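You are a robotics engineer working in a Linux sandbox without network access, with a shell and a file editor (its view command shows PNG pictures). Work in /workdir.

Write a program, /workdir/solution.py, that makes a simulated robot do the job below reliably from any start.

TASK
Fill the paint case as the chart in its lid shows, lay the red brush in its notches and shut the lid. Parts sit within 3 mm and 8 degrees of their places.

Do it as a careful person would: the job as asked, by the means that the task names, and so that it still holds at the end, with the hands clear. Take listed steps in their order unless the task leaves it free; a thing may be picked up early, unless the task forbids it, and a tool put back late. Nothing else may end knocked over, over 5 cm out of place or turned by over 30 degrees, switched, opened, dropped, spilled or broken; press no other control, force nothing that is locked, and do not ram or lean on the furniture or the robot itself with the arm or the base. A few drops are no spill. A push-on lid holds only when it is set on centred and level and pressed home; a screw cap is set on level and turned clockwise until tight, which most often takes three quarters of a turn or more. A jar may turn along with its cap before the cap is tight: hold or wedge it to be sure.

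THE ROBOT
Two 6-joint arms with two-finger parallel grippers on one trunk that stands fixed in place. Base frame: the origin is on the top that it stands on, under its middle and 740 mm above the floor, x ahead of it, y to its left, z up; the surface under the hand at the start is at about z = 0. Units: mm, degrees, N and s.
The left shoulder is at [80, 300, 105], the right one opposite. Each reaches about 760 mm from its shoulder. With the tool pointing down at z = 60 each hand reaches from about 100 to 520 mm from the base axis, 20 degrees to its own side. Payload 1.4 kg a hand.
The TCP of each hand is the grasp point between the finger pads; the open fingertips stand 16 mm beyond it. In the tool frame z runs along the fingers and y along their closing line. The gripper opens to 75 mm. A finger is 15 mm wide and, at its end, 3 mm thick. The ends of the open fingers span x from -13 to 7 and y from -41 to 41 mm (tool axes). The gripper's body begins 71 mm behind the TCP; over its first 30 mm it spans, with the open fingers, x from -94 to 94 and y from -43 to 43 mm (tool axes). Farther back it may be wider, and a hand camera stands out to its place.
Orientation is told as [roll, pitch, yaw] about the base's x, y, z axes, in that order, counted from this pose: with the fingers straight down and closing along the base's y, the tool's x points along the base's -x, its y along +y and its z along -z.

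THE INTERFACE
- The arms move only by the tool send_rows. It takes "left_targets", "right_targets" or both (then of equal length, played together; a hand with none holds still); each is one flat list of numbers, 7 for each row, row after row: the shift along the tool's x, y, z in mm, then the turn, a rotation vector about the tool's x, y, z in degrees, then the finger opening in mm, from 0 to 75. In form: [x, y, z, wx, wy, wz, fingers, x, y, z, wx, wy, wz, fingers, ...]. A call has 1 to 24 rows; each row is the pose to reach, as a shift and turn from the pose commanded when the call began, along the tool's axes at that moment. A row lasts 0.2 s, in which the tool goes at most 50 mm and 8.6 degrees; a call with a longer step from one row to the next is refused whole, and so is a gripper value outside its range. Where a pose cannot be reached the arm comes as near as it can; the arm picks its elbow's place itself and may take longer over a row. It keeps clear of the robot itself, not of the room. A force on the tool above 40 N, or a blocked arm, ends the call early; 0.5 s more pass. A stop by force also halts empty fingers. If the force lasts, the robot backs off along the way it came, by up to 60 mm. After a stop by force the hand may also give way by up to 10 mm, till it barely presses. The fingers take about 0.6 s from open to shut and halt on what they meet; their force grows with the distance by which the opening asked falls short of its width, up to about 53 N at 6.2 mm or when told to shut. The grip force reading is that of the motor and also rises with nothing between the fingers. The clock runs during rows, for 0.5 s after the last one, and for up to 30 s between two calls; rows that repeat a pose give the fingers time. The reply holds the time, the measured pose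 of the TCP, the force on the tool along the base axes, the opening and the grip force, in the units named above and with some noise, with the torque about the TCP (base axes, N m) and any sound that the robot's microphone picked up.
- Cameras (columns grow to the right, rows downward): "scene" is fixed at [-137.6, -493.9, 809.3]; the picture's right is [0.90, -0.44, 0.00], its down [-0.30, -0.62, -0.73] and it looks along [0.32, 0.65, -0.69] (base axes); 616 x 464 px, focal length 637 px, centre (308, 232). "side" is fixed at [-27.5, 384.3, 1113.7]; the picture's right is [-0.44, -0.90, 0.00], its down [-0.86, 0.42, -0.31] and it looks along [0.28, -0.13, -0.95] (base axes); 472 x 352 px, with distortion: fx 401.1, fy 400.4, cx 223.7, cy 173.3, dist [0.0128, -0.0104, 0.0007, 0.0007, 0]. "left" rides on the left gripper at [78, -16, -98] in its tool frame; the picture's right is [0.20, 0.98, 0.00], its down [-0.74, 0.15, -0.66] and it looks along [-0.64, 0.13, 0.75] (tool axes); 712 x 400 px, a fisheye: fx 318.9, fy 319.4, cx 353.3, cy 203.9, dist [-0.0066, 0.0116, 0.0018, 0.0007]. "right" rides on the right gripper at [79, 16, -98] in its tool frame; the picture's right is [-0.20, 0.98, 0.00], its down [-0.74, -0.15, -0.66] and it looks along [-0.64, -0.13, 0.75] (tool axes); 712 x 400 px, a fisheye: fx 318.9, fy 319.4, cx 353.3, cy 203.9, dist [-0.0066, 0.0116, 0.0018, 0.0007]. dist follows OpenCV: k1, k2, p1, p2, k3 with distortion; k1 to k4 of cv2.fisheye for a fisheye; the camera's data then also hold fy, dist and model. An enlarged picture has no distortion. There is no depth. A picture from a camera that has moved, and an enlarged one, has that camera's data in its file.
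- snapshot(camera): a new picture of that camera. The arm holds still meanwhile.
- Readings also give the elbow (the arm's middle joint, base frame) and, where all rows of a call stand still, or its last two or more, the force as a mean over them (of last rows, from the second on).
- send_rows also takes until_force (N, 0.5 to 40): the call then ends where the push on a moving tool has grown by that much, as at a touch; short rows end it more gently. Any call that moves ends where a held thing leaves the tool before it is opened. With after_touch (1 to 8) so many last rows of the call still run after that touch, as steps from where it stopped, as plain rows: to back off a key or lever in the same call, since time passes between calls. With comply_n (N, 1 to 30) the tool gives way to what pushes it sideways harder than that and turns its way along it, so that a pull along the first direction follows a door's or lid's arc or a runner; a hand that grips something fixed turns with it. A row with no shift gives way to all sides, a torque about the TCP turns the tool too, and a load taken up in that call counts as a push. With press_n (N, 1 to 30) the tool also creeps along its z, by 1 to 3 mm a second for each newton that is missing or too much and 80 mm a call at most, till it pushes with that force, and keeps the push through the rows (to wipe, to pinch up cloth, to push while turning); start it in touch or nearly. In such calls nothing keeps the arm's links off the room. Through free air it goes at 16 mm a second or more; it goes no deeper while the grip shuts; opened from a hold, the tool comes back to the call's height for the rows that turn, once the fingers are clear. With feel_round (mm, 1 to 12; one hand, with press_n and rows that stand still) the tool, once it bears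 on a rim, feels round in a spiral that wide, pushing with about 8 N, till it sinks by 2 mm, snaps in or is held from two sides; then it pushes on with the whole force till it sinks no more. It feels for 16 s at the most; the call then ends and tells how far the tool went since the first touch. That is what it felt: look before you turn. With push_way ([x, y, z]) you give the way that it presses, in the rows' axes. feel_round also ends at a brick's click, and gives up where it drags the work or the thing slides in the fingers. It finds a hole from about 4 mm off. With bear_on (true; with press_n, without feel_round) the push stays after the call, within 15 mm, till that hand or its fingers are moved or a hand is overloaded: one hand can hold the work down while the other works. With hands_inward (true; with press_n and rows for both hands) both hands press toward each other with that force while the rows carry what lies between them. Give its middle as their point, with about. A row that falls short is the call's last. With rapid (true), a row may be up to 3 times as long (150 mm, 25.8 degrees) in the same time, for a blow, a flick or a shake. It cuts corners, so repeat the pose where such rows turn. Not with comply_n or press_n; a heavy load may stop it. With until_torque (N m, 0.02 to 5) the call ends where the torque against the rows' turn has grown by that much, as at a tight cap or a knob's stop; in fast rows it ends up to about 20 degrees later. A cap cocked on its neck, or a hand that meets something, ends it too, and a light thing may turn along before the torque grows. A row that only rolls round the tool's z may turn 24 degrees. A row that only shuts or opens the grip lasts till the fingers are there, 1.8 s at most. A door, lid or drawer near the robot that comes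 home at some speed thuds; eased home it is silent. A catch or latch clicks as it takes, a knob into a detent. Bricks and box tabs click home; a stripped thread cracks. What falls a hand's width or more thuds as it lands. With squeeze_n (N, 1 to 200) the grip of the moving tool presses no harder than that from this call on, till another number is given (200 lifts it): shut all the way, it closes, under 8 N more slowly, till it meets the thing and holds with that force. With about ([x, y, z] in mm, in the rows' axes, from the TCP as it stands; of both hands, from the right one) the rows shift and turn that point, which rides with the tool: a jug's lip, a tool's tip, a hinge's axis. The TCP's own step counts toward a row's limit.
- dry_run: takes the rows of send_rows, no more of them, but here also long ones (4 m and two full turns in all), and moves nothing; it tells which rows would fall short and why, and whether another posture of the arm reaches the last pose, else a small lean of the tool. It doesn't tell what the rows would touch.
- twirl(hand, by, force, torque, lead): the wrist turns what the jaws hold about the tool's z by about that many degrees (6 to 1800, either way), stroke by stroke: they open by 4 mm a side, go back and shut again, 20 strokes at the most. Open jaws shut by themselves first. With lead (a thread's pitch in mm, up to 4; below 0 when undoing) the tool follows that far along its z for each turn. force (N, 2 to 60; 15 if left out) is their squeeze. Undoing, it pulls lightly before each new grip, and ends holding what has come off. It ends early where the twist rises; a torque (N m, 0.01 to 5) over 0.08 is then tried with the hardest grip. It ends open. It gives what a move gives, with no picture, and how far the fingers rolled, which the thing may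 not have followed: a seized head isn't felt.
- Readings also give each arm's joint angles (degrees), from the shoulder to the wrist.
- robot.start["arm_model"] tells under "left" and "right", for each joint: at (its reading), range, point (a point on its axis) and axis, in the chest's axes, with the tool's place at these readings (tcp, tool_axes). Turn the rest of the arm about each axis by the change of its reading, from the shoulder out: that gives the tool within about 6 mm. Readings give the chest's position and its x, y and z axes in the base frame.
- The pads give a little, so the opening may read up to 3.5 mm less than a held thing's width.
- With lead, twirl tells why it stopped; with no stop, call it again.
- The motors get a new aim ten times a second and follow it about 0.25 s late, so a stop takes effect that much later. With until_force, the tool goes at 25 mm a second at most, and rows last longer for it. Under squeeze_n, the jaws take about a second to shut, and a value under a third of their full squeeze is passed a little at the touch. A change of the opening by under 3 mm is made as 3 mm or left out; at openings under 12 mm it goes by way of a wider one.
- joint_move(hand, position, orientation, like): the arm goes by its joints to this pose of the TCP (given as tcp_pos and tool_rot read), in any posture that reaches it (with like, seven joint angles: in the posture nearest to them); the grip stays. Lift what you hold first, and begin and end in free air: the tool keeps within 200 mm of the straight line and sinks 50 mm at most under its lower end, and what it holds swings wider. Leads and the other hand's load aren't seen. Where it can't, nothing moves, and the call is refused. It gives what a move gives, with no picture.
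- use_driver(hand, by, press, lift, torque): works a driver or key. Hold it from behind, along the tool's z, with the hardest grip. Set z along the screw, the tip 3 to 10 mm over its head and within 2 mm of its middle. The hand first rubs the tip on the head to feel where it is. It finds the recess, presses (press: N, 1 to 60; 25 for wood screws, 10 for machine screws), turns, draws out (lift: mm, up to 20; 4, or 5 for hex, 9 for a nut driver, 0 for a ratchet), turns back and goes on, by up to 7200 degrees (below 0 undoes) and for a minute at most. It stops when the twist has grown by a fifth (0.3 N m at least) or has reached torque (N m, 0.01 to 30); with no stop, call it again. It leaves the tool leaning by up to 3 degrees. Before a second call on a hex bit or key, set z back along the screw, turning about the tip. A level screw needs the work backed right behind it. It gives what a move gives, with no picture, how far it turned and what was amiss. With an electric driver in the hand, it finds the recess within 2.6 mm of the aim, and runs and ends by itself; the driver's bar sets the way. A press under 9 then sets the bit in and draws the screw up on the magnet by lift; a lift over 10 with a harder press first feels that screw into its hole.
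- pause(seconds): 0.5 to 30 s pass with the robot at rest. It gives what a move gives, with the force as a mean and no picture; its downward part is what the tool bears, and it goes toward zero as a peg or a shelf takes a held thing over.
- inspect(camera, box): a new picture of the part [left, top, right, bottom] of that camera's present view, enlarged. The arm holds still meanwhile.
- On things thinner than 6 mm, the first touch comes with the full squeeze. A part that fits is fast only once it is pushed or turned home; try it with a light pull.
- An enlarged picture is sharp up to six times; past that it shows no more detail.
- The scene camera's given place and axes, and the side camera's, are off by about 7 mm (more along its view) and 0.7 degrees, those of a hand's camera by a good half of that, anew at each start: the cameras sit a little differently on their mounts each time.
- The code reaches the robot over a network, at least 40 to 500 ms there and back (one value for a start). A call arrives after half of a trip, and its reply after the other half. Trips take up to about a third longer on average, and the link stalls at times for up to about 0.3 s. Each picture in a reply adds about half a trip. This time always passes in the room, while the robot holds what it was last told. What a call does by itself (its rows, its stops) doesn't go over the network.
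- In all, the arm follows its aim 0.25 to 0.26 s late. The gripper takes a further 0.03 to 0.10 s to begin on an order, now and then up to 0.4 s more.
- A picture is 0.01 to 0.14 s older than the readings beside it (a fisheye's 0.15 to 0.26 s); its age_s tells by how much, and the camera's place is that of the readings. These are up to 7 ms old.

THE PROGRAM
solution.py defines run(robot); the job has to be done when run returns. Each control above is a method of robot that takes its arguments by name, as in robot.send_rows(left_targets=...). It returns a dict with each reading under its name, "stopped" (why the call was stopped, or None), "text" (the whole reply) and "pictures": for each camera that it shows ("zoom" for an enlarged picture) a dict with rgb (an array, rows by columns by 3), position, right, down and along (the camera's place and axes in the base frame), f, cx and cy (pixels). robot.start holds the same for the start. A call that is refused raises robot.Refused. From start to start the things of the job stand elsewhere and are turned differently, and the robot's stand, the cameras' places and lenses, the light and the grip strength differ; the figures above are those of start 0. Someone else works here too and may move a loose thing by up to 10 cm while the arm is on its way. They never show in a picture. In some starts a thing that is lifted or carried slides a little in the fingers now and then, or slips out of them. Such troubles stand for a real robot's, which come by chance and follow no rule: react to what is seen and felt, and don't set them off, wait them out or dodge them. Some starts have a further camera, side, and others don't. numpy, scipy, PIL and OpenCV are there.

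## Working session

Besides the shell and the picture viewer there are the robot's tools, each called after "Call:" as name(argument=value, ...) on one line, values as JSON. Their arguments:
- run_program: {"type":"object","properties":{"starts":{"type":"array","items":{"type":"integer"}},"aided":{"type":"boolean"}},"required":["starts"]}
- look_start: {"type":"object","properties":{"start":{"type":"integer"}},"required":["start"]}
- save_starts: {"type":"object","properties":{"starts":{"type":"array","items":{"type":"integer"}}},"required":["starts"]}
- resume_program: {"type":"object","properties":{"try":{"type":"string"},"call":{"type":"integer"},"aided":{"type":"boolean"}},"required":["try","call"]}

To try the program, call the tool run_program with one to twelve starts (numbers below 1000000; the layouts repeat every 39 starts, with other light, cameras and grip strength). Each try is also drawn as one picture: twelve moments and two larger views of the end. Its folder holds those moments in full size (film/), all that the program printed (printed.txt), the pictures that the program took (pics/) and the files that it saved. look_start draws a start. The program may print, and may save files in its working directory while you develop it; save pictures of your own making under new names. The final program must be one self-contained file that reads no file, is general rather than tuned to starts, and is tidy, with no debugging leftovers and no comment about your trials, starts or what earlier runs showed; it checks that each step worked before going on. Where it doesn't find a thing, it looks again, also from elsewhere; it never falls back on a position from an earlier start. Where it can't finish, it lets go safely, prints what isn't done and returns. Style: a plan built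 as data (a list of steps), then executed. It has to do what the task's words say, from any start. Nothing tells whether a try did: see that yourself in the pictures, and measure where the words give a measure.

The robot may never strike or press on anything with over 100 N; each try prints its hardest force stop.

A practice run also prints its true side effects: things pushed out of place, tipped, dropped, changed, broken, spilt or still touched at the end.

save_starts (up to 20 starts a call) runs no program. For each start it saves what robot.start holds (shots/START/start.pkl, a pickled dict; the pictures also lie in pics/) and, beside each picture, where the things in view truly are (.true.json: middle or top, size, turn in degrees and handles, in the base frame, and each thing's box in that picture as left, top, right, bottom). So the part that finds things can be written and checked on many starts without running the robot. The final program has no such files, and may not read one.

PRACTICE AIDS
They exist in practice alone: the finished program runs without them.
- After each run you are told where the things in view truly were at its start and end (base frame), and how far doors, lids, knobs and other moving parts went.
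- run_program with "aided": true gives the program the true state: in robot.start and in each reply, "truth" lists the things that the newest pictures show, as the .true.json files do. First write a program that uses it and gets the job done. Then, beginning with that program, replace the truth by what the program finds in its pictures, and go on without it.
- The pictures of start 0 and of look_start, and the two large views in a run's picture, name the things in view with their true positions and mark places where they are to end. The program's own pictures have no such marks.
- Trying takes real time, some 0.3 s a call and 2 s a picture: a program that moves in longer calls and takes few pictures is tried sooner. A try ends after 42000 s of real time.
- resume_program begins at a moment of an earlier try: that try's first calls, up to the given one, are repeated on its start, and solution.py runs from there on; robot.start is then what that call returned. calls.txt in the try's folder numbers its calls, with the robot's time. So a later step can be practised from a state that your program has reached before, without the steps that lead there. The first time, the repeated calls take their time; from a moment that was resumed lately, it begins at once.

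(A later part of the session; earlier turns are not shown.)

```bash
cd /workdir; cat src/70_survey.py
```

```text
# ---------------------------------------------------------------------------
# The steps of the job
# ---------------------------------------------------------------------------

def note_first_pictures(rig):
    for picture in rig.fixed.values():
        rig.scene.take_in(rig.hide_robot(picture))
    for arm in rig.arms.values():
        rig.scene.take_in(rig.hide_robot(arm.adopt(rig.robot.start["pictures"][arm.side]), arm), arm)


def raise_hands(rig):
    """Lift both hands above the height of any open lid."""
    for arm in rig.arms.values():
        space = Space(arm, [], OPEN)
        bearing, radius, _, heading = space.coordinates(arm.aim)[:4]
        arm.move(space.tools([(bearing, radius, 205, heading, -20, 0), (bearing, 220, 205, 0, -25, 0)]), OPEN, pace=3)
    rig.scan_fixed()


def find_the_case(rig):
    rig.search(lambda: rig.scene.case is not None, 5)


def read_the_chart(rig):
    scene = rig.scene
    for _ in range(4):
        unread = [k for k, readings in enumerate(scene.swatches) if not readings]
        if unread:
            lid = lid_frame(scene.case, LID_OPEN)
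            tray = apply(scene.case, grid(np.linspace(-100, 100, 4), (-40, 40), (TRAY_Z + 1,)))
            places = np.vstack([apply(lid, SWATCHES[unread] * (1, 1, 0) + (0, 0, LID_INNER - 1)), tray])
            normals = np.vstack([np.tile(-lid[:3, 2], (len(unread), 1)), np.tile((0, 0, 1), (len(tray), 1))])
            rig.view(places, np.r_[np.full(len(unread), 8 / len(unread)), np.ones(len(tray))], normals)


def sight_the_case(rig):
    """Once both hands have seen the case, they agree on where things are."""
    tray = apply(rig.scene.case, grid(np.linspace(-110, 110, 6), (-60, 0, 60), (TRAY_Z + 1,)))
    for side in [*SIDE] * 2:
        if side not in rig.reckoning.sighted:
            rig.view(tray, np.ones(len(tray)), least=4, sides=[side])


def find_the_parts(rig):
    rig.search(rig.scene.complete, 10)


def look_round(rig, centres, views):
    """Look at what counts as an obstacle near these places only because it has not been seen."""
    table, places = rig.scene.table, Table.CELLS[::4, ::4]
    nearness = ramp(norm(places[:, :, None] - np.array(centres) * (1, 1, 0)).min(-1), 300, 120)
    for _ in range(views):
        weights = nearness * (table.distance(places) < 0) * ramp(table.unseen[::4, ::4], 0.2, 0.8)
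        if weights.sum() < 10 or not rig.view(places[weights > 0], weights[weights > 0], least=8):
            break


def round_the_lid(scene):
    return list(apply(scene.case, grid((-120, 0, 120), (-60, 150), (0,))))


def find_the_room(rig):
    look_round(rig, round_the_lid(rig.scene) + [part.pose[:3, 3] for part in rig.scene.lying()], 5)


def beside_lid(scene, pose):
    return near_lid(scene, pose) and not scene.in_case(pose)


def is_trapped(rig, part):
    """Whether a part lies near the lid, where no hand can get at it."""
    return (part.pose is not None and beside_lid(rig.scene, part.pose)
            and best_grip(rig, part) < 0 and best_grip(rig, part, makeshift=True) < 2)


def clear_behind_lid(rig, trapped=None):
    """One hand holds the lid forward while the other looks behind it and fetches out what lies there."""
    scene = rig.scene
    behind = apply(scene.case, grid(np.linspace(-110, 110, 8), (112, 135, 160), (8,)))
    trapped = trapped or [pan for pan in scene.assignment().values() if is_trapped(rig, pan)]
    if scene.complete() and not trapped:
        return
    spot = behind[np.argmax(scene.table.at(scene.table.unseen, behind) - 0.002 * norm(behind - behind.mean(0)))]
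    fork = best_hold(rig, trapped or [Pan(flat(*spot[:2], yaw_of(scene.case)), 0.0)])
    if fork is None:
        look_round(rig, round_the_lid(scene), 3)
        raise Awkward("the lid cannot be held aside")
    helper = rig.arms[other(fork.arm.side)]
    try:
        take_lid(rig, fork)
        for n in range(4):
            if not scene.complete():
                rig.view(behind, np.ones(len(behind)), slanted(8 * n, n), near=260, square=0.9)
        for part in trapped + [pan for pan in scene.pans if pan not in trapped and under_lid(scene.case, pan.pose)]:
            if part in scene.lying() and (move := move_aside(rig, part)):
                put_aside(rig, part, move)
    finally:
        with suppress(Setback):
            steady(rig, helper)
            rig.park(helper)
        leave_lid_open(rig, fork)
    if any(is_trapped(rig, part) for part in trapped):
        raise Awkward("something is still out of reach behind the lid")


def under_lid(case, pose):
    x, y, _ = apply(inv(case), pose[:3, 3])
    return abs(x) < CASE_HALF[0] + 10 and 0 < y - HINGE[1] < 110


def check_on(rig, part):
    """Look round and at a part that seems out of reach. A standing pan that neither view shows is forgotten."""
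    scene = rig.scene
    last_seen = {pan: pan.seen for pan in scene.pans if pan.stands}
    for steps in (np.linspace(-120, 120, 7), np.linspace(-20, 20, 7)):
        places = part.pose[:3, 3] + grid(steps, steps, (0,))
        rig.view(places, 0.1 + scene.table.at(scene.table.unseen, places))
    scene.pans = [pan for pan in scene.pans if pan is not part or pan.seen != last_seen.get(pan)]


def fetch(rig, wanted, goals):
    """Get the part that wanted() names into a hand that can bring it to a goal (in the case's frame)."""
    scene = rig.scene
    for arm in rig.arms.values():
        if arm.load and arm.load.part is wanted() and arm.load.setbacks < 2:
            return arm
        if arm.load:
            set_down(rig, arm)
    rig.look_where_it_fell()
    for stray in [pan for pan in scene.pans if pan is not wanted() and scene.in_case(pan.pose)]:
        if move := move_aside(rig, stray):
            put_aside(rig, stray, move)
    if wanted() is None:
        rig.look_again(wanted)
    if wanted() is None:
        clear_behind_lid(rig)
    for n in range(5):
        if wanted() and best_grip(rig, wanted()) < 4:
            look_round(rig, [wanted().pose[:3, 3]], 2)
        if wanted() and n == 0 and is_trapped(rig, wanted()):
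            with suppress(Awkward):
                clear_behind_lid(rig, [wanted()])
        part = wanted()
        if part is None:
            break
        direct = None if part.tumbled else best_move(rig, part, scene.case @ goals)
        rating = direct.rating if direct else -np.inf
        aside = move_aside(rig, part, scene.case @ goals, rating + 6) if rating < (10 if n < 2 else 0) else None
        if aside:
            put_aside(rig, part, aside)
        elif direct:
            pick(rig, part, direct, lambda: wanted() is part)
            return direct.arm
        elif n > 0 and beside_lid(scene, part.pose):
            clear_behind_lid(rig, [part])
        else:
            check_on(rig, part)
    raise Setback("it is not found, or no hand can take it")


def second_look(rig, part, goal, confirm):
    """Look from elsewhere at a part that is at its goal but was not seen to be right there."""
    goal = rig.scene.case @ goal
    off = shift(z=1000) if part is None or part.pose is None else inv(goal) @ part.pose
    if norm(off[:3, 3]) < 15 and tilt_of(off) < 25 and abs(wrap(yaw_of(off), 180)) < 8:
        points = apply(goal, part.BALLS[:, :3])
        with suppress(Setback):
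            most = ASLANT if isinstance(part, Pan) else 1.0
            if arm := rig.view(points, np.ones(len(points)), near=165, square=0.9, most=most):
                confirm(rig, arm)


def fill_well(rig, well):
    scene = rig.scene
    pan = scene.assignment().get(well, scene.missed if isinstance(scene.missed, Pan) else None)
    second_look(rig, pan, SEATS[well], partial(confirm_seat, pan=pan, well=well))
    if well not in scene.filled:
        seat_pan(rig, fetch(rig, lambda: scene.assignment().get(well), well_goals(well)), well)


def check_the_wells(rig):
    """Look over the pans; any that a finger has lifted, or that does not show, counts as loose again."""
    scene, checked = rig.scene, set()
    for n in range(7):
        wells = sorted(set(scene.filled) - checked, key=lambda k: WELLS[k][0] * (-1) ** n)[:4]
        points = apply(scene.case @ SEATS[wells], Pan.BALLS[:, :3]).reshape(-1, 3)
        if wells and (arm := rig.view(points, np.ones(len(points)), near=170, square=0.95, most=ASLANT)):
            picture = arm.look(points.mean(0), 150)
            for k, pose in lodged_in_view(picture, measure_case(rig, arm, picture), scene.filled, checked).items():
                dbg('checked', k, None if pose is None else to_vector(inv(SEATS[k]) @ pose))  #D
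                checked.add(k)
                if pose is None or not sits(pose, SEATS[k]):
                    scene.unseat(k, SEATS[k] if pose is None else pose)


def lay_the_brush(rig):
    second_look(rig, rig.scene.brush, BRUSH_GOALS[0], confirm_brush)
    if not rig.scene.brush_laid:
        lay_in_notches(rig, fetch(rig, lambda: rig.scene.brush, BRUSH_GOALS))


def ease_lid_down(rig):
    """Turn the lid as far down as a hand can follow it, and slip the fingers off."""
    scene = rig.scene
    fork = next((fork for end in (LET_DOWN, 15.0, 35.0, 60.0) for fork in ways_to_fork(rig, end)), None)
    if fork is None:
        look_round(rig, round_the_lid(scene), 3)
        raise Setback("no hand can turn the lid")
    arm = fork.arm
    try:
        take_lid(rig, fork)
    except Setback:
        if scene.lid > 20:
            leave_lid_open(rig, fork)
            raise
    arm.at_lid, scene.lid = None, 0.0
    away = fork.drawn_back(scene.case, fork.end, 30)
    arm.move([away, raised(rig, arm, away, OPEN, (40.0, 20.0, 0.0))], OPEN, pace=0.8)


def shut_the_lid(rig):
    scene = rig.scene
    if scene.lid > 0:
        ease_lid_down(rig)
    top = apply(scene.case, loop(*CASE_HALF, SHUT_Z + 1, 30))
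    rig.view(top, np.ones(len(top)))


def withdraw(rig):
    for arm in rig.arms.values():
        if arm.load:
            set_down(rig, arm)
        rig.park(arm)


def steady(rig, arm):
    """After a setback: note whether the hand still holds its part, lift it clear and look round."""
    if arm.load and arm.width < arm.load.width - 4:
        rig.scene.lose(arm.load.part, arm.tool @ arm.load.held)
        arm.load = None
    if arm.tool[2, 3] < 60:
        clear = raised(rig, arm, arm.tool, arm.width, (70 - arm.tool[2, 3], 25.0, 12.0))
        arm.move([shift(z=10) @ arm.tool, clear], None if arm.load else max(arm.opening, arm.width + 4))
        rig.glance(arm)


# ---------------------------------------------------------------------------
# The plan
# ---------------------------------------------------------------------------

@dataclass
class Step:
    """do(rig) is tried till done(scene) holds. A step without done only prepares others, and may be given up."""
    name: str
    do: object
    done: object = None
    tries: int = 3


PLAN = [
    Step("note what the first pictures show", note_first_pictures),
    Step("raise the hands", raise_hands),
    Step("find the case", find_the_case, lambda scene: scene.case is not None),
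    Step("let both hands sight the case", sight_the_case),
    Step("read the chart", read_the_chart, lambda scene: all(scene.swatches)),
    Step("find the pans and the brush", find_the_parts),
    Step("see how much room there is", find_the_room),
    Step("fetch out pans from behind the lid", clear_behind_lid),
    *(Step(f"fill well {k % 6 + 1} of the {('back', 'front')[k // 6]} row", partial(fill_well, well=k),
           lambda scene, k=k: k in scene.filled, tries=7) for k in range(len(WELLS))),
    Step("check that every pan sits", check_the_wells),
    Step("lay the brush in its notches", lay_the_brush, lambda scene: scene.brush_laid, tries=7),
    Step("shut the lid", shut_the_lid, lambda scene: scene.seen_shut, tries=5),
]


def attempt(rig, step):
    """Try a step once. Gives what went wrong, or None; the hands are then clear of the work again."""
    try:
        return step.do(rig)
    except Exception as setback:
        print(f"{step.name}: {setback}")
        isinstance(setback, Setback) or dbg('!!CRASH', __import__('traceback').format_exc())  #D
        for arm in rig.arms.values():
            if arm.load:
                arm.load.setbacks += 1 + isinstance(setback, Awkward)
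            if arm.tool[2, 3] < 90 and (arm.load and arm.load.setbacks > 1 or not isinstance(setback, Moved)):
                arm.spoilt.append(arm.tool)
            with suppress(Exception):
                steady(rig, arm)
        with suppress(Exception):
            rig.look_where_it_fell()
        return setback


def execute(rig, plan):
    """Always work at the first step that is not done, be it one that has come undone. Gives those left."""
    tries, through = {step.name: step.tries for step in plan}, set()
    while left := [step for step in plan if not (step.done(rig.scene) if step.done else step.name in through)]:
        step = left[0]
        if tries[step.name] <= 0:
            break
        setback = attempt(rig, step)
        tries[step.name] -= 0.4 if isinstance(setback, Moved) else 1
        if setback is None or tries[step.name] <= 0:
            through.add(step.name)
    return left


def run(robot):
    rig = Rig(robot)
    left = [step.name for step in execute(rig, PLAN) if step.done]
    print("Not done: " + "; ".join(left) if left else "The case is filled, the brush laid in and the lid shut.")
    execute(rig, [Step("draw the hands back", withdraw)])
```

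```bash
cd /workdir; grep -n "def lid_blocks" -A14 src/*.py | head -40; grep -n "def block" -A12 src/*.py; grep -n "class Box" -A25 src/*.py | head -50; head -40 runs/043_start269/dbg.txt | cut -c1-220
```

```text
src/10_geometry.py:325:def lid_blocks(case, angle):
src/10_geometry.py-326-    lid = lid_frame(case, angle)
src/10_geometry.py-327-    return [block(lid, (-CASE_HALF[0], -LID_LENGTH, LID_INNER), (CASE_HALF[0], 0, LID_OUTER)),
src/10_geometry.py-328-            block(lid, (-19, -LID_LENGTH - 13, 8), (19, -LID_LENGTH, LID_OUTER + 1))]
src/10_geometry.py-329-
src/10_geometry.py-330-
src/10_geometry.py-331-def brush_block(pose, pad=0.0):
src/10_geometry.py-332-    return Box(pose, np.array([BRUSH_HALF, BRUSH_RADIUS, BRUSH_RADIUS]), pad)
src/10_geometry.py-333-
src/10_geometry.py-334-
src/10_geometry.py-335-def rest_blocks(rest):
src/10_geometry.py-336-    walls = [block(rest, (x - 5, -20, 0), (x + 5, 20, 20)) for x in (-40, 40)]
src/10_geometry.py-337-    return [block(rest, (-45, -20, 0), (45, 20, 5))] + walls
src/10_geometry.py-338-
src/10_geometry.py-339-
--
src/55_scene.py:21:    def lid_blocks(self):
src/55_scene.py-22-        return [] if self.case is None else lid_blocks(self.case, self.lid)
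src/55_scene.py-23-
src/55_scene.py-24-    def lying(self):
src/55_scene.py-25-        """The loose parts that no hand holds."""
src/55_scene.py-26-        return [part for part in self.pans + [self.brush] if part and part.pose is not None]
src/55_scene.py-27-
src/55_scene.py-28-    def in_case(self, pose):
src/55_scene.py-29-        return self.case is not None and (np.abs(apply(inv(self.case), pose[:3, 3])[:2]) < CASE_HALF).all()
src/55_scene.py-30-
src/55_scene.py-31-    def low_blocks(self, without=None):
src/55_scene.py-32-        boxes = [part.block(part.pose) for part in self.lying() if part is not without]
src/55_scene.py-33-        if self.case is not None:
src/55_scene.py-34-            boxes += case_blocks(self.case) + notch_blocks(self.case)
src/55_scene.py-35-            boxes += [pan_block(self.case @ SEATS[k]) for k in self.filled]
src/10_geometry.py:270:    def blocks(self, points, eye):
src/10_geometry.py-271-        """Whether the box stands between the points and the eye."""
src/10_geometry.py-272-        start, end = apply(inv(self.pose), points), apply(inv(self.pose), eye)
src/10_geometry.py-273-        way = np.where(np.abs(end - start) < 1e-9, 1e-9, end - start)
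src/10_geometry.py-274-        reach = (self.half + self.pad) * np.sign(way)
src/10_geometry.py-275-        enters, leaves = ((-reach - start) / way).max(-1), ((reach - start) / way).min(-1)
src/10_geometry.py-276-        return (enters < leaves) & (leaves > 0) & (enters < 1)
src/10_geometry.py-277-
src/10_geometry.py-278-    def corners(self):
src/10_geometry.py-279-        return apply(self.pose, grid(*[(-1, 1)] * 3) * (self.half + self.pad))
src/10_geometry.py-280-
src/10_geometry.py-281-
src/10_geometry.py-282-@dataclass
--
src/10_geometry.py:298:def block(pose, low, high, pad=0.0):
src/10_geometry.py-299-    low, high = np.array(low, float), np.array(high, float)
src/10_geometry.py-300-    return Box(pose @ shift(*(low + high) / 2), (high - low) / 2, pad)
src/10_geometry.py-301-
src/10_geometry.py-302-
src/10_geometry.py-303-def in_sight(points, eye, boxes):
src/10_geometry.py-304-    seen = np.ones(np.shape(points)[:-1], bool)
src/10_geometry.py-305-    for box in boxes:
src/10_geometry.py-306-        seen = seen & ~box.blocks(points, eye)
src/10_geometry.py-307-    return seen
src/10_geometry.py-308-
src/10_geometry.py-309-
src/10_geometry.py-310-def pan_block(pose, pad=0.0):
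src/10_geometry.py:257:class Box:
src/10_geometry.py-258-    pose: np.ndarray
src/10_geometry.py-259-    half: np.ndarray
src/10_geometry.py-260-    pad: float = 0.0
src/10_geometry.py-261-
src/10_geometry.py-262-    @property
src/10_geometry.py-263-    def top(self):
src/10_geometry.py-264-        return self.pose[2, 3] + np.abs(self.pose[2, :3]) @ self.half + self.pad
src/10_geometry.py-265-
src/10_geometry.py-266-    def distance(self, points):
src/10_geometry.py-267-        d = np.abs(apply(inv(self.pose), points)) - self.half
src/10_geometry.py-268-        return norm(np.maximum(d, 0)) + np.minimum(d.max(-1), 0) - self.pad
src/10_geometry.py-269-
src/10_geometry.py-270-    def blocks(self, points, eye):
src/10_geometry.py-271-        """Whether the box stands between the points and the eye."""
src/10_geometry.py-272-        start, end = apply(inv(self.pose), points), apply(inv(self.pose), eye)
src/10_geometry.py-273-        way = np.where(np.abs(end - start) < 1e-9, 1e-9, end - start)
src/10_geometry.py-274-        reach = (self.half + self.pad) * np.sign(way)
src/10_geometry.py-275-        enters, leaves = ((-reach - start) / way).max(-1), ((reach - start) / way).min(-1)
src/10_geometry.py-276-        return (enters < leaves) & (leaves > 0) & (enters < 1)
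src/10_geometry.py-277-
src/10_geometry.py-278-    def corners(self):
src/10_geometry.py-279-        return apply(self.pose, grid(*[(-1, 1)] * 3) * (self.half + self.pad))
src/10_geometry.py-280-
src/10_geometry.py-281-
src/10_geometry.py-282-@dataclass
[0 p0 t0] attempt note what the first pictures show
[0 p0 t0]  pic fixed case ('1.00', (33, 1)) pans 2 as 2 chart 12 brush - 
[0 p0 t0]  pic fixed case ('0.72', (44, 1)) pans 2 as 2 chart 12 brush - 
[0 p0 t0]  pic left case None pans 4 as 4 chart 12 brush - [0. 0. 0. 0. 0. 0.]
[0 p0 t0]  pic right case None pans 7 as 7 chart 12 brush - [0. 0. 0. 0. 0. 0.]
[0 p0 t0] attempt raise the hands
[2 p0 t10]  scan_fixed
[3 p1 t10]   pic fixed case ('1.00', (34, 1)) pans 7 as 7 chart 12 brush - 
[4 p2 t10]   pic fixed case None pans 7 as 7 chart 12 brush - 
[5 p3 t10]   pic fixed case None pans 8 as 8 chart 12 brush - 
[6 p4 t10]   pic fixed case ('0.98', (30, 1)) pans 9 as 9 chart 12 brush - 
[7 p5 t10]   pic fixed case None pans 9 as 9 chart 12 brush - 
[8 p6 t10]   pic fixed case None pans 9 as 9 chart 12 brush - 
[9 p7 t10]   pic fixed case None pans 9 as 9 chart 12 brush - 
[10 p8 t10]   pic fixed case None pans 9 as 9 chart 12 brush - 
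[11 p9 t10]   pic fixed case None pans 9 as 9 chart 12 brush - 
[12 p10 t10]   pic fixed case None pans 9 as 9 chart 12 brush - 
[13 p11 t10]   pic fixed case ('0.72', (46, 1)) pans 9 as 9 chart 12 brush - 
[14 p12 t10]   pic fixed case None pans 9 as 9 chart 12 brush (31, 0) 
[15 p13 t10]   pic fixed case ('0.92', (24, 0)) pans 9 as 9 chart 12 brush (31, 0) 
[16 p14 t10]   pic fixed case None pans 9 as 9 chart 12 brush (31, 0) 
[17 p15 t10]   pic fixed case None pans 9 as 9 chart 12 brush (31, 0) 
[18 p16 t10]   pic fixed case None pans 9 as 9 chart 12 brush (31, 0) 
[19 p17 t10]   pic fixed case None pans 9 as 9 chart 12 brush (31, 0) 
[20 p18 t10]   pic fixed case None pans 9 as 9 chart 12 brush (31, 0) 
[20 p18 t10] attempt let both hands sight the case
[20 p18 t10]  view 4 [left]
[22 p19 t24]   pic left case None pans 9 as 9 chart 12 brush (28, 0) [0. 0. 0. 0. 0. 0.]
[22 p19 t24]   = left
[22 p19 t24]  view 4 [right]
[23 p19 t31]   STOP send_rows stopped in row 18 (right hand): the force on the tool passed its limit at 50 N (the readings are from after the stop); the commanded pose is now the measured one
[23 p19 t31]   !! Setback stopped in row 18 (right hand): the force on the tool passed its limit at 50 N (the readings are from after the stop); the commanded pose is now the measured one
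[23 p19 t31]  steady left 
[23 p19 t31]  steady right 
[23 p19 t31]  look_where_it_fell 
[23 p19 t31] attempt let both hands sight the case
[23 p19 t31]  view 4 [left]
[25 p20 t33]   pic left case None pans 11 as 11 chart 12 brush (16, 2) [0. 0. 0. 0. 0. 0.]
[25 p20 t33]   = left
[25 p20 t33]  view 4 [right]
```

```bash
cd /workdir; sed -n 40,70p runs/043_start269/dbg.txt | cut -c1-200; cat dev/pm.py | head -30; cat dev/at.py; cat src/50_arm.py
```

```text
[25 p20 t33]  view 4 [right]
[27 p21 t37]   pic right case ('0.82', (19, 2)) pans 10 as 10 chart 12 brush (16, 2) [-0.   0.5  0.5  2.4  1.2  0.4]
[27 p21 t37]   = right
[27 p21 t37]  view 4 [left]
[29 p22 t41]   pic left case ('0.78', (4, 0)) pans 10 as 10 chart 12 brush (3, 0) [-1.2 -0.3  0.2  0.4  0.8  1.7]
[29 p22 t41]   = left
[29 p22 t41] attempt find the pans and the brush
[29 p22 t41]  view
[32 p23 t51]   pic right case None pans 10 as 10 chart 12 brush (3, 0) [-1.7  0.6  0.4  2.3  1.2  0.7]
[32 p23 t51]   = right
[32 p23 t51]  view
[35 p24 t59]   pic right case None pans 10 as 10 chart 12 brush (3, 0) [-1.7  0.6  0.4  2.3  1.2  0.7]
[35 p24 t59]   = right
[35 p24 t59]  view
[37 p25 t62]   pic left case ('0.78', (3, 0)) pans 10 as 10 chart 12 brush (3, 0) [-0.8  0.   0.1  0.2  0.3  2.4]
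[37 p25 t62]   = left
[37 p25 t62]  view
[39 p26 t66]   pic right case ('0.85', (3, -1)) pans 10 as 10 chart 12 brush (3, 0) [-2.   0.4  0.8  2.3  1.4  0.7]
[39 p26 t66]   = right
[39 p26 t66]  view
[41 p27 t70]   pic right case None pans 11 as 11 chart 12 brush (3, 0) [-2.   0.4  0.8  2.3  1.4  0.7]
[41 p27 t70]   = right
[41 p27 t70]  view
[43 p28 t74]   pic right case None pans 12 as 12 chart 12 brush (3, 0) [-2.   0.4  0.8  2.3  1.4  0.7]
[43 p28 t74]   = right
[43 p28 t74] attempt see how much room there is
[43 p28 t74]  look_round [  +17] 5
[43 p28 t74]   view 8
[45 p29 t80]    pic left case None pans 12 as 12 chart 12 brush (3, 0) [-0.9  0.1  0.1  0.1  0.3  2.3]
[45 p29 t80]    = left
[45 p29 t80]   view 8
"""pm.py RUN cols width call... : montage of the pictures of these log calls"""
import sys; sys.path.insert(0,'/workdir/dev')
from replay import *
L=load(sys.argv[1]); cols,w=int(sys.argv[2]),int(sys.argv[3]); ims=[]
for a in sys.argv[4:]:
    ks=range(int(a.split('-')[0]),int(a.split('-')[1])+1) if '-' in a else [int(a)]
    for k in ks:
        for c,p in L[k][2].get('pictures',{}).items():
            i=cv2.imread(p['file']); i=cv2.resize(i,(w,int(i.shape[0]*w/i.shape[1])),interpolation=cv2.INTER_AREA); cv2.putText(i,str(k),(4,18),0,.6,(0,0,255),2); ims.append(i)
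h=max(i.shape[0] for i in ims); M=np.zeros((h*-(-len(ims)//cols),w*cols,3),np.uint8)
for k,i in enumerate(ims): M[(k//cols)*h:(k//cols)*h+i.shape[0],(k%cols)*w:(k%cols+1)*w]=i
cv2.imwrite('/workdir/view/m.png',M)
from lib import *
from replay import load, full
_L={}
def at(run,k,side,offsets=None):
    """(arm, picture) at call k, with the mount from the first pictures"""
    L=_L.setdefault(run,None) or load(run); _L[run]=L
    class R: start=full(L[0][2])
    arm=Arm(R,side,Reckoning())
    if offsets is not None: arm.reckoning.state[Reckoning.SLOTS[side]]=offsets
    j=k
    while side+'_tcp_pos' not in L[j][2]: j-=1
    arm.take_readings(L[j][2]); arm.sent=arm.read
    data=list(full(L[k][2])['pictures'].values())[0]
    return arm,arm.adopt(data)


# ---------------------------------------------------------------------------
# Driving one arm
# ---------------------------------------------------------------------------

class Setback(Exception):
    """A step did not go as planned; it may be tried again after a fresh look."""


class Moved(Setback):
    """Something is not where it was, and the plan for it has to be made anew."""

    def __init__(self, what):
        super().__init__(f"{what} was not where it had been")


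class Blocked(Setback):
    """No clear way was found."""


class Awkward(Setback):
    """A part is held in a way that does not serve, and has to be put down and taken anew."""


RIGHT_MOUNT = from_vector([78.5, 16.2, -97.8, -29.5, -36.28, 96.85])
MOUNT = {"right": RIGHT_MOUNT, "left": np.diag([1, -1, 1, 1.0]) @ RIGHT_MOUNT @ np.diag([-1, 1, 1, 1.0])}
OPEN = 75.0
JOINT_PLAY = (0.8, 0.6, 0.6, 1.1, 1.1, 1.1)


def finger_hulls(opening):
    """Convex pieces of the gripper, in the tool frame."""
    hulls = [np.array([(x, s * (opening / 2 + y), z) for z, front, back, thick in pair
                       for x in (front, back) for y in (0, thick)])
             for s in (1, -1) for pair in zip(FINGER, FINGER[1:])]
    return hulls + [grid((-96, 15), (-62, 62), (-56, -75))]


def offset_by(side, tools, offsets):
    return links_of(side, joints_of(side, tools) + offsets)[3]


class Reckoning:
    """A Kalman filter for both arms' joint offsets and for the case's x, y and yaw, which tie the two together."""

    SLOTS = {"left": slice(0, 6), "right": slice(6, 12)}
    SPREAD = np.r_[np.tile((2.0, 1.3, 1.3, 2.3, 2.0, 2.0), 2), 0, 0, 0]
    DRIFT, UNKNOWN = np.r_[np.zeros(12), 0.7, 0.7, 0.2], np.r_[np.zeros(12), 300, 300, 60]
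    NOISE = np.array([1.8, 1.8, 0.7, 0.25, 0.25, 0.3])

    def __init__(self):
        self.state, self.covariance = np.zeros(15), np.diag(self.SPREAD ** 2 + self.UNKNOWN ** 2)
        self.sighted = set()

    @property
    def case(self):
        return flat(*self.state[12:])

    def learn(self, side, read, in_tool, fit_covariance, is_case):
        """Take in a thing that lies flat on the table, as a hand at the reading saw it."""
        slot, rows = self.SLOTS[side], slice(0, 6) if is_case else slice(2, 5)
        seen = offset_by(side, read, self.state[slot]) @ in_tool

        def faults(state):
            meant = frame(rot(2, state[..., 14]), state[..., 12:] * (1, 1, 0)) if is_case else level(seen)
            return to_vector(inv(meant) @ offset_by(side, read, state[..., slot]) @ in_tool)[..., rows]

        def update(state, covariance, limit):
            fault = faults(state)
            slopes = (faults(state + 0.1 * np.eye(15)) - fault).T / 0.1
            spread = slopes @ covariance @ slopes.T + (9 * fit_covariance + np.diag(self.NOISE ** 2))[rows, rows]
            if fault @ np.linalg.solve(spread, fault) > limit:
                return False
            gain = covariance @ slopes.T @ np.linalg.inv(spread)
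            self.state, self.covariance = state - gain @ fault, covariance - gain @ slopes @ covariance
            return True

        wander = self.DRIFT.copy()
        wander[slot] = 0.05 * self.SPREAD[slot]
        covariance = self.covariance + np.diag(wander ** 2)
        if not is_case:
            update(self.state, covariance, 60)
        elif not (self.sighted and update(self.state, covariance, 30)):
            # The case has been moved, perhaps a while ago, so what it has taught is doubted again.
            self.sighted.clear()
            update(np.r_[self.state[:12], seen[:2, 3], yaw_of(seen)],
                   covariance + np.diag((0.3 * self.SPREAD) ** 2 + self.UNKNOWN ** 2), 60)
        self.sighted |= {side} if is_case else set()


class Arm:
    """Poses given to and taken from an arm are true ones: the readings, corrected by learned joint offsets."""

    def __init__(self, robot, side, reckoning):
        self.robot, self.side, self.reckoning = robot, side, reckoning
        self.gain, self.mount, self.mount_known = np.ones(3, np.float32), MOUNT[side], False
        self.take_readings(robot.start)
        self.sent, self.opening = self.read, min(self.width, OPEN)
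        self.load, self.at_lid, self.spoilt = None, None, []
        self.lens = self.adopt(robot.start["pictures"][side])

    def take_readings(self, reply):
        roll, pitch, yaw = reply[self.side + "_tool_rot"]
        self.read = frame(rot(2, yaw) @ rot(1, pitch) @ rot(0, roll) @ TOOL_DOWN, reply[self.side + "_tcp_pos"])
        self.width = reply[self.side + "_width"]

    @property
    def offsets(self):
        return self.reckoning.state[Reckoning.SLOTS[self.side]]

    @property
    def tool(self):
        return offset_by(self.side, self.read, self.offsets)

    @property
    def aim(self):
        return offset_by(self.side, self.sent, self.offsets)

    def shadow(self):
        """The strip of table under the arm."""
        base = arm_base(self.side)
        x, y = self.tool[:2, 3] - base[:2]
        return block(flat(*base[:2], np.degrees(np.arctan2(y, x))), (-90, -70, 0), (np.hypot(x, y), 70, 1))

    def hide_load(self, picture, pad):
        picture.hide(apply(inv(self.mount), self.load.part.block(self.load.held, pad).corners()), 1)

    def load_balls(self):
        return None if self.load is None else self.load.balls()

    def balls(self, tool=None):
        return arm_balls(self.side, joints_of(self.side, self.tool if tool is None else tool), self.width,
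                         self.load_balls())

    def move(self, tools=None, opening=None, pace=1.0, rest=1, **options):
        """Pass through the tool frames; pace 1 is 10 mm or 2 degrees a row. opening may be given for each frame."""
        opening = np.clip(self.opening if opening is None else opening, 0, OPEN)
        rows, openings = [self.sent], np.atleast_1d(opening)
        if tools is not None:
            corners = np.concatenate([[self.sent], offset_by(self.side, np.reshape(tools, (-1, 4, 4)), -self.offsets)])
            legs = to_vector(inv(corners[:-1]) @ corners[1:])
            times = np.r_[0, np.cumsum(np.maximum(norm(legs[:, :3]) / 10, norm(legs[:, 3:]) / 2) / pace + 1e-6)]
            places = np.interp(np.linspace(0, times[-1], int(times[-1]) + 2)[1:], times, np.arange(len(times)))
            leg = np.minimum(places.astype(int), len(legs) - 1)
            rows = list(corners[leg] @ from_vector(legs[leg] * (places - leg)[:, None]))
            openings = np.interp(places, np.arange(1, len(times)), np.broadcast_to(opening, len(legs)))
        self.play(rows + rows[-1:] * rest, np.r_[openings, [openings[-1]] * rest], **options)

    def play(self, rows, openings, **options):
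        """Send poses, in the arm's own reckoning, one to a row."""
        for first in range(0, len(rows), 24):
            part, self.opening = np.array(rows[first:first + 24]), openings[first:first + 24][-1]
            targets = np.column_stack([to_vector(inv(self.sent) @ part), openings[first:first + 24]])
            reply = self.robot.send_rows(**{self.side + "_targets": targets.ravel().tolist()}, **options)
            self.take_readings(reply)
            lag = to_vector(inv(self.read) @ part[-1])
            astray = norm(lag[:3]) > 25 or norm(lag[3:]) > 8
            self.sent = self.read if reply["stopped"] or astray else part[-1]
            if reply["stopped"] or astray:
                raise Setback(reply["stopped"] or f"the {self.side} arm fell short of its aim")
            if self.load and self.width < self.load.width - 4:
                raise Setback(f"the {self.load.part.NAME} left the {self.side} hand")

    def settle(self, tool, way=(0, 0, -6.0)):
        """Arrive along the way with every joint turning, so that play and friction are taken up alike each time."""
        end = joints_of(self.side, tool)
        lead = joints_of(self.side, shift(*np.negative(way)) @ tool) - end
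        lead = np.where(np.abs(lead) < 0.02, 1, np.sign(lead)) * np.maximum(np.abs(lead), JOINT_PLAY)
        start = links_of(self.side, end + lead)[3]
        count = int(max(norm(start[:3, 3] - self.aim[:3, 3]) / 15, norm(to_vector(inv(self.aim) @ start)[3:]) / 4)) + 1
        tools = [*between(self.aim, start, np.arange(1, count + 1) / count),
                 *links_of(self.side, end + np.outer((1, 0.65, 0.3, 0, 0), lead))[3]]
        self.play(list(offset_by(self.side, np.array(tools), -self.offsets)), np.full(len(tools), self.opening))

    def follow(self, tools, openings, stride):
        """Go along tool frames, so many at a time, making up for how far the arm has sagged or trailed so far."""
        for first in range(0, len(tools), stride):
            lag = np.clip(self.aim[:3, 3] - self.tool[:3, 3], -12, 12)
            self.move(shift(*lag) @ np.array(tools[first:first + stride]), openings[first:first + stride], pace=0.7)

    def lower(self, point, height, up):
        """Sink, by the readings, till a point in the tool's frame is down at a height along up, or is held up."""
        left, sag = np.inf, (self.aim - self.tool)[:3, 3] @ up
        for _ in range(3):
            before, left = left, apply(self.tool, point) @ up - height
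            if left < 0.7 or before > 5 and before - left < 0.4 * min(before, 8.0):
                break
            self.move(shift(*-min(left, 8.0) * up) @ self.aim, pace=0.3)
        pressed = sag - (self.aim - self.tool)[:3, 3] @ up
        if pressed > 7:
            self.move(shift(*(pressed - 4) * up) @ self.aim, pace=0.3)

    def look(self, at, half_width):
        """An enlarged picture round a point. Near the rim of the hand's fisheye only a small one is sharp."""
        self.lens.pose = self.tool @ self.mount
        middle = self.lens.pixels(np.array([at]))[0]
        half = np.minimum(np.clip(0.8 * (345 - abs(middle - self.lens.centre)[0]), 90, half_width), self.lens.size / 2)
        middle = np.clip(middle, half, self.lens.size - half)
        box = np.round(np.r_[middle - half, middle + half]).astype(int).tolist()
        return self.adopt(self.robot.inspect(camera=self.side, box=box)["pictures"]["zoom"])

    def glance(self):
        return self.adopt(self.robot.snapshot(camera=self.side)["pictures"][self.side])

    def adopt(self, data):
        picture = Picture(data, self.gain)
        self.gain = picture.gain
        if not self.mount_known:
            self.find_mount(picture)
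        self.place(picture)
        for hull in finger_hulls(self.width):
            picture.hide(apply(inv(self.mount), hull), picture.focal[0] * (0.002 if self.mount_known else 0.04))
        return picture

    def place(self, picture):
        """Give a picture the camera's present pose, and how far that may be off."""
        picture.pose, slot = self.tool @ self.mount, Reckoning.SLOTS[self.side]
        nudged = offset_by(self.side, self.read, self.offsets + 0.1 * np.eye(6)) @ self.mount
        slopes = to_vector(inv(picture.pose) @ nudged).T / 0.1
        spread = np.sqrt(np.diag(slopes @ self.reckoning.covariance[slot, slot] @ slopes.T))
        picture.slack, picture.skew = 0.6 * norm(spread[:3]), np.radians(0.8 + 0.35 * norm(spread[3:]))

    def find_mount(self, picture):
        """Find where the camera really sits on the hand from how it sees the open fingers."""
        if self.width < 55:
            return
        picture.pose = MOUNT[self.side]
        reaches = np.array((14, 9, 6, 4, 3, 2, 2)) * max(1, picture.focal[0] / 450)
        fits = [fit_edges(picture, shift(*picture.pose[:3, :3] @ seed), lambda eye: finger_edges(self.width), reaches,
                          (4, 4, 4, 0.4, 0.4, 0.4), HERE) for seed in grid((-3, 3), (0,), (-5, 5))]
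        best = max(fits, key=lambda fit: fit.found)
        if best.share > 0.78 and best.shown > 60:
            self.mount, self.mount_known = inv(best.pose) @ picture.pose, True

    def learn(self, picture, fit, is_case):
        """Refine the joint offsets from a thing that lies flat on the table; moves picture and fit along."""
        in_tool = inv(self.tool) @ fit.pose
        self.reckoning.learn(self.side, self.read, in_tool, fit.covariance, is_case)
        self.place(picture)
        fit.pose = self.tool @ in_tool
```

```bash
cd /workdir; OMP_NUM_THREADS=1 python dev/pm.py 43_269 2 600 22 25 27 29; grep -n "^2[1-5]" runs/043_start269/calls.txt | cut -c1-250
```

```text
21:21 24.7 s send_rows
22:22 24.8 s snapshot
23:23 31.5 s send_rows
24:24 33.8 s send_rows
25:25 33.9 s snapshot
210:210 390.3 s send_rows
211:211 391.6 s send_rows
212:212 393.4 s send_rows
213:213 393.5 s snapshot
214:214 396.5 s send_rows
215:215 396.6 s snapshot
216:216 397.9 s inspect
217:217 400.3 s send_rows
218:218 400.4 s inspect
219:219 402.6 s send_rows
220:220 402.7 s inspect
221:221 404.7 s send_rows
222:222 405.7 s send_rows
223:223 407.4 s send_rows
224:224 407.5 s inspect
225:225 409.0 s send_rows
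226:226 409.1 s inspect
227:227 413.9 s send_rows
228:228 414.0 s inspect
229:229 416.3 s send_rows
230:230 417.9 s send_rows
231:231 417.9 s inspect
232:232 422.4 s send_rows
233:233 424.2 s send_rows
234:234 424.3 s snapshot
235:235 427.6 s send_rows
236:236 427.6 s snapshot
237:237 430.9 s send_rows
238:238 431.0 s inspect
239:239 433.3 s send_rows
240:240 434.6 s send_rows
241:241 436.2 s send_rows
242:242 437.6 s send_rows
243:243 444.3 s send_rows
244:244 446.6 s send_rows
245:245 446.7 s snapshot
246:246 449.6 s send_rows
247:247 449.7 s snapshot
248:248 450.6 s inspect
249:249 453.1 s send_rows
250:250 453.1 s inspect
251:251 455.8 s send_rows
252:252 455.8 s inspect
253:253 458.1 s send_rows
254:254 459.9 s send_rows
255:255 460.0 s inspect
256:256 465.0 s send_rows
257:257 465.0 s inspect
258:258 466.5 s send_rows
259:259 467.6 s send_rows
```

View /workdir/view/m.png

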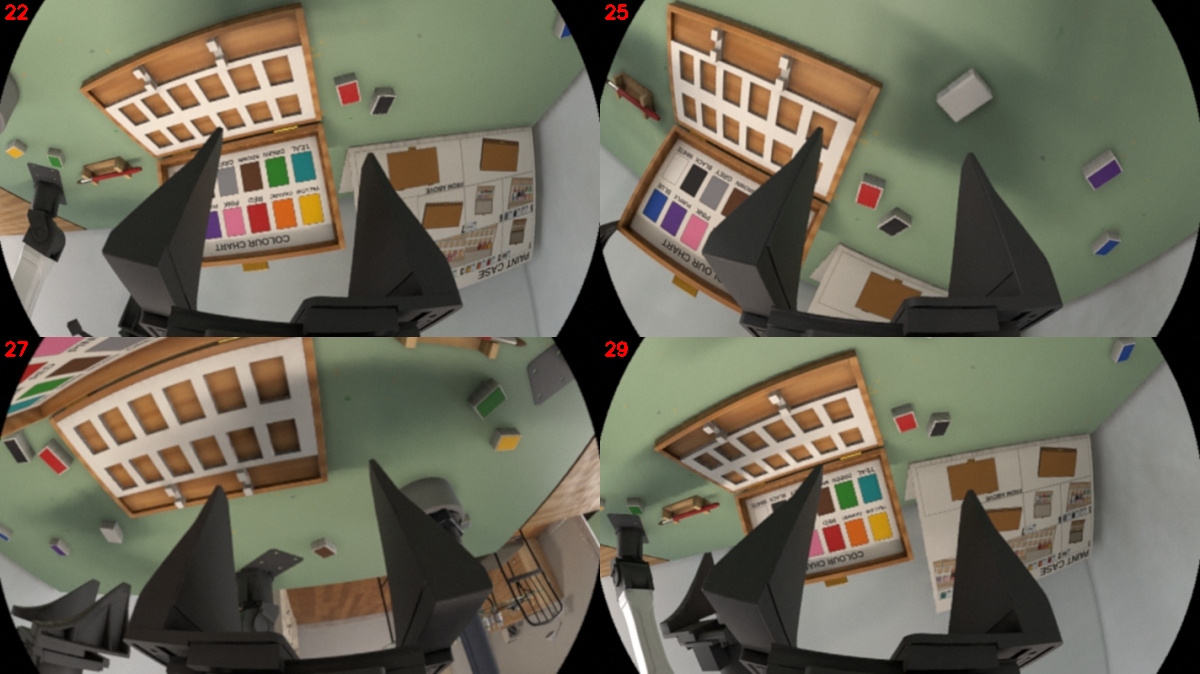

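```bash
cd /workdir; grep -n "def one_well_off" -A8 src/*.py; grep -n "one_well_off" src/*.py; grep -n "def find_case" -A32 src/47_find.py; cat dev/replay.py | head -50; cat dev/lib.py
```

```text
src/47_find.py:74:def one_well_off(case, fit):
src/47_find.py-75-    x, y, _ = apply(inv(case), fit.pose[:3, 3])
src/47_find.py-76-    return abs(abs(x) - WELL_PITCH) < 15 and abs(y) < 15
src/47_find.py-77-
src/47_find.py-78-
src/47_find.py-79-def fit_pan(picture, guess, slack=3.0, spread=ON_TABLE):
src/47_find.py-80-    """A pan's fit near a guess, or None. White paint shows no edge, so it is also tried without."""
src/47_find.py-81-    for painted, least in ((True, 0.62), (False, 0.7)):
src/47_find.py-82-        fit = fit_edges(picture, guess, partial(pan_edges, painted=painted), reaches(picture, guess, slack), spread)
src/47_find.py:74:def one_well_off(case, fit):
src/55_scene.py:180:        if near and near.share > 0.78 and not one_well_off(self.case, near):
src/55_scene.py:183:        return best_fit(fit for fit in (near, far) if fit and (fit.share > 0.8 or not one_well_off(self.case, fit)))
src/62_carry.py:282:    if fit is None or one_well_off(scene.case, fit):
54:def find_case(picture, guesses, stages, filled, lid):
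55-    """Search for the case from a set of level guesses. A wide search may end one well off, so that is tried, too."""
56-    thing, solids = tray_marks(filled), CASE_SOLID + lid_blocks(HERE, lid)[:1]
57-    thing = thing[in_sight(thing[:, :3], picture.eye(guesses[len(guesses) // 2]), seated_blocks(filled, 0.5))]
58-
59-    def score(poses):
60-        return likeness(picture, poses, thing, solids)[0]
61-
62-    def best_from(starts):
63-        fits = [fit_case(picture, pose, filled, lid) for pose in starts]
64-        return best_fit(fit for fit in fits if fit and has_case_colours(picture, fit.pose, filled, lid))
65-
66-    if len(guesses) > 300:
67-        guesses = guesses[np.argsort(scored(lambda poses: likeness(picture, poses, thing[::5])[0], guesses))[-300:]]
68-    best = best_from([*seek(score, guesses, stages, 4), *guesses[:len(guesses) == 1]])
69-    if best is None or len(guesses) == 1:
70-        return best
71-    return best_fit([best, best_from(best.pose @ shift(x) for x in (-WELL_PITCH, WELL_PITCH))])
72-
73-
74-def one_well_off(case, fit):
75-    x, y, _ = apply(inv(case), fit.pose[:3, 3])
76-    return abs(abs(x) - WELL_PITCH) < 15 and abs(y) < 15
77-
78-
79-def fit_pan(picture, guess, slack=3.0, spread=ON_TABLE):
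80-    """A pan's fit near a guess, or None. White paint shows no edge, so it is also tried without."""
81-    for painted, least in ((True, 0.62), (False, 0.7)):
82-        fit = fit_edges(picture, guess, partial(pan_edges, painted=painted), reaches(picture, guess, slack), spread)
83-        if fit.share > least and fit.found > 22:
84-            return fit
85-    return None
86-
"""replay(run, upto) -> namespace with RIG after replaying logged replies; own=True uses the run's own solution.py"""
import sys,glob,pickle,os,time,cv2,numpy as np
class End(BaseException): pass
def folder(run):
    r,_,s=str(run).partition("_"); return sorted(glob.glob("/workdir/runs/%03d_%s"%(int(r),"start"+s if s else "*")))[0]
def load(run):
    d=folder(run); L=pickle.load(open(d+'/log.pkl','rb'))
    files=sorted(glob.glob(d+'/pics/*.png'),key=lambda f:(int(os.path.basename(f).split('_')[0]),f)); k=0
    first=[f for f in files if os.path.basename(f).startswith('000_')]; rest=[f for f in files if f not in first]
    resumed=L[0][2]['clock']>1
    if resumed and 'zoom' in rest[0]: rest.pop(0)
    for c,p in L[0][2]['pictures'].items(): p['file']=rest.pop(0) if resumed else d+'/pics/000_%s.png'%c
    for n,kw,r in L[1:]:
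        for c,p in r.get('pictures',{}).items(): p['file']=rest[k]; k+=1
    return L
def full(r):
    r=dict(r); r['pictures']={c:dict(p,rgb=cv2.imread(p['file'])[...,::-1].copy()) for c,p in r.get('pictures',{}).items()}; r.setdefault('text',''); return r
class Replay:
    class Refused(Exception): pass
    def __init__(s,run,upto=10**9): s.L=load(run); s.k=0; s.upto=upto; s.start=full(s.L[0][2])
    def __getattr__(s,name):
        def call(**kw):
            s.k+=1
            if s.k>s.upto or s.k>=len(s.L): raise End()
            if s.L[s.k][0]!=name: print('DIVERGED at',s.k,name,s.L[s.k][0]); raise End()
            return full(s.L[s.k][2])
        return call
def space(own=None,live=False):
    G={'__name__':'sol'}
    if own: exec(compile(open(folder(own)+'/solution.py').read(),'sol','exec'),G)
    else:
        for f in sorted(glob.glob('/workdir/src/*.py'))+['/workdir/dev/harness.py']: exec(compile(open(f).read(),f,'exec'),G)
    G['LIVE']=live
    return G
def replay(run,upto=10**9,own=False,live=False,G=None):
    G=G or space(run if own else None,live); G['PX']=G['Proxy'](Replay(run,upto))
    try: G['_run'](G['PX'])
    except End: pass
    return G
import sys,glob,pickle,time,json,os
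sys.path.insert(0,'/workdir/dev')
dbg=lambda *a:None
for f in sorted(glob.glob('/workdir/src/*.py')): exec(compile(open(f).read(),f,'exec'))
np.set_printoptions(precision=2,suppress=True,linewidth=190)
def rpose(r,h):
    a=r[h+'_tool_rot'];return frame(rot(2,a[2])@rot(1,a[1])@rot(0,a[0])@TOOL_DOWN,r[h+'_tcp_pos'])
def loadlog(run): return pickle.load(open(glob.glob(f'/workdir/runs/{run}*')[0]+'/log.pkl','rb'))
def hide_hand0(p,T,w,grow=20):
    C=inv(p.pose)@T
    for s in(1,-1):
        for a,b in zip(FINGER,FINGER[1:]):
            pts=np.array([(x,s*(w/2+y),z) for z,f,bk,t in(a,b) for x in(f,bk) for y in(0,t)]);p.hide(apply(C,pts),grow)
    p.hide(apply(C,grid((-96,15),(-60,60),(-55,-75))),grow)
def draw(p,pts=(),scale=1):
    im=np.clip(p.rgb,0,255).astype(np.uint8).copy();im[p.hidden>0]=(im[p.hidden>0]*.6+(0,0,60)).astype(np.uint8)
    if scale!=1: im=cv2.resize(im,None,fx=scale,fy=scale,interpolation=cv2.INTER_CUBIC)
    for P,c in pts:
        for u in p.pixels(P):
            if (abs(u)<5000).all(): cv2.circle(im,tuple(np.round(((u+.5)*scale-.5)*16).astype(int).tolist()),20,c,-1,cv2.LINE_AA,4)
    return im
def show(ims,cols=3,w=500,out='/workdir/view/m.png'):
    ims=[cv2.resize(i,(w,int(i.shape[0]*w/i.shape[1])),interpolation=cv2.INTER_AREA) for i in ims];h=max(i.shape[0] for i in ims)
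    M=np.zeros((h*-(-len(ims)//cols),w*cols,3),np.uint8)
    for k,i in enumerate(ims): M[(k//cols)*h:(k//cols)*h+i.shape[0],(k%cols)*w:(k%cols+1)*w]=i
    cv2.imwrite(out,M[...,::-1])
```

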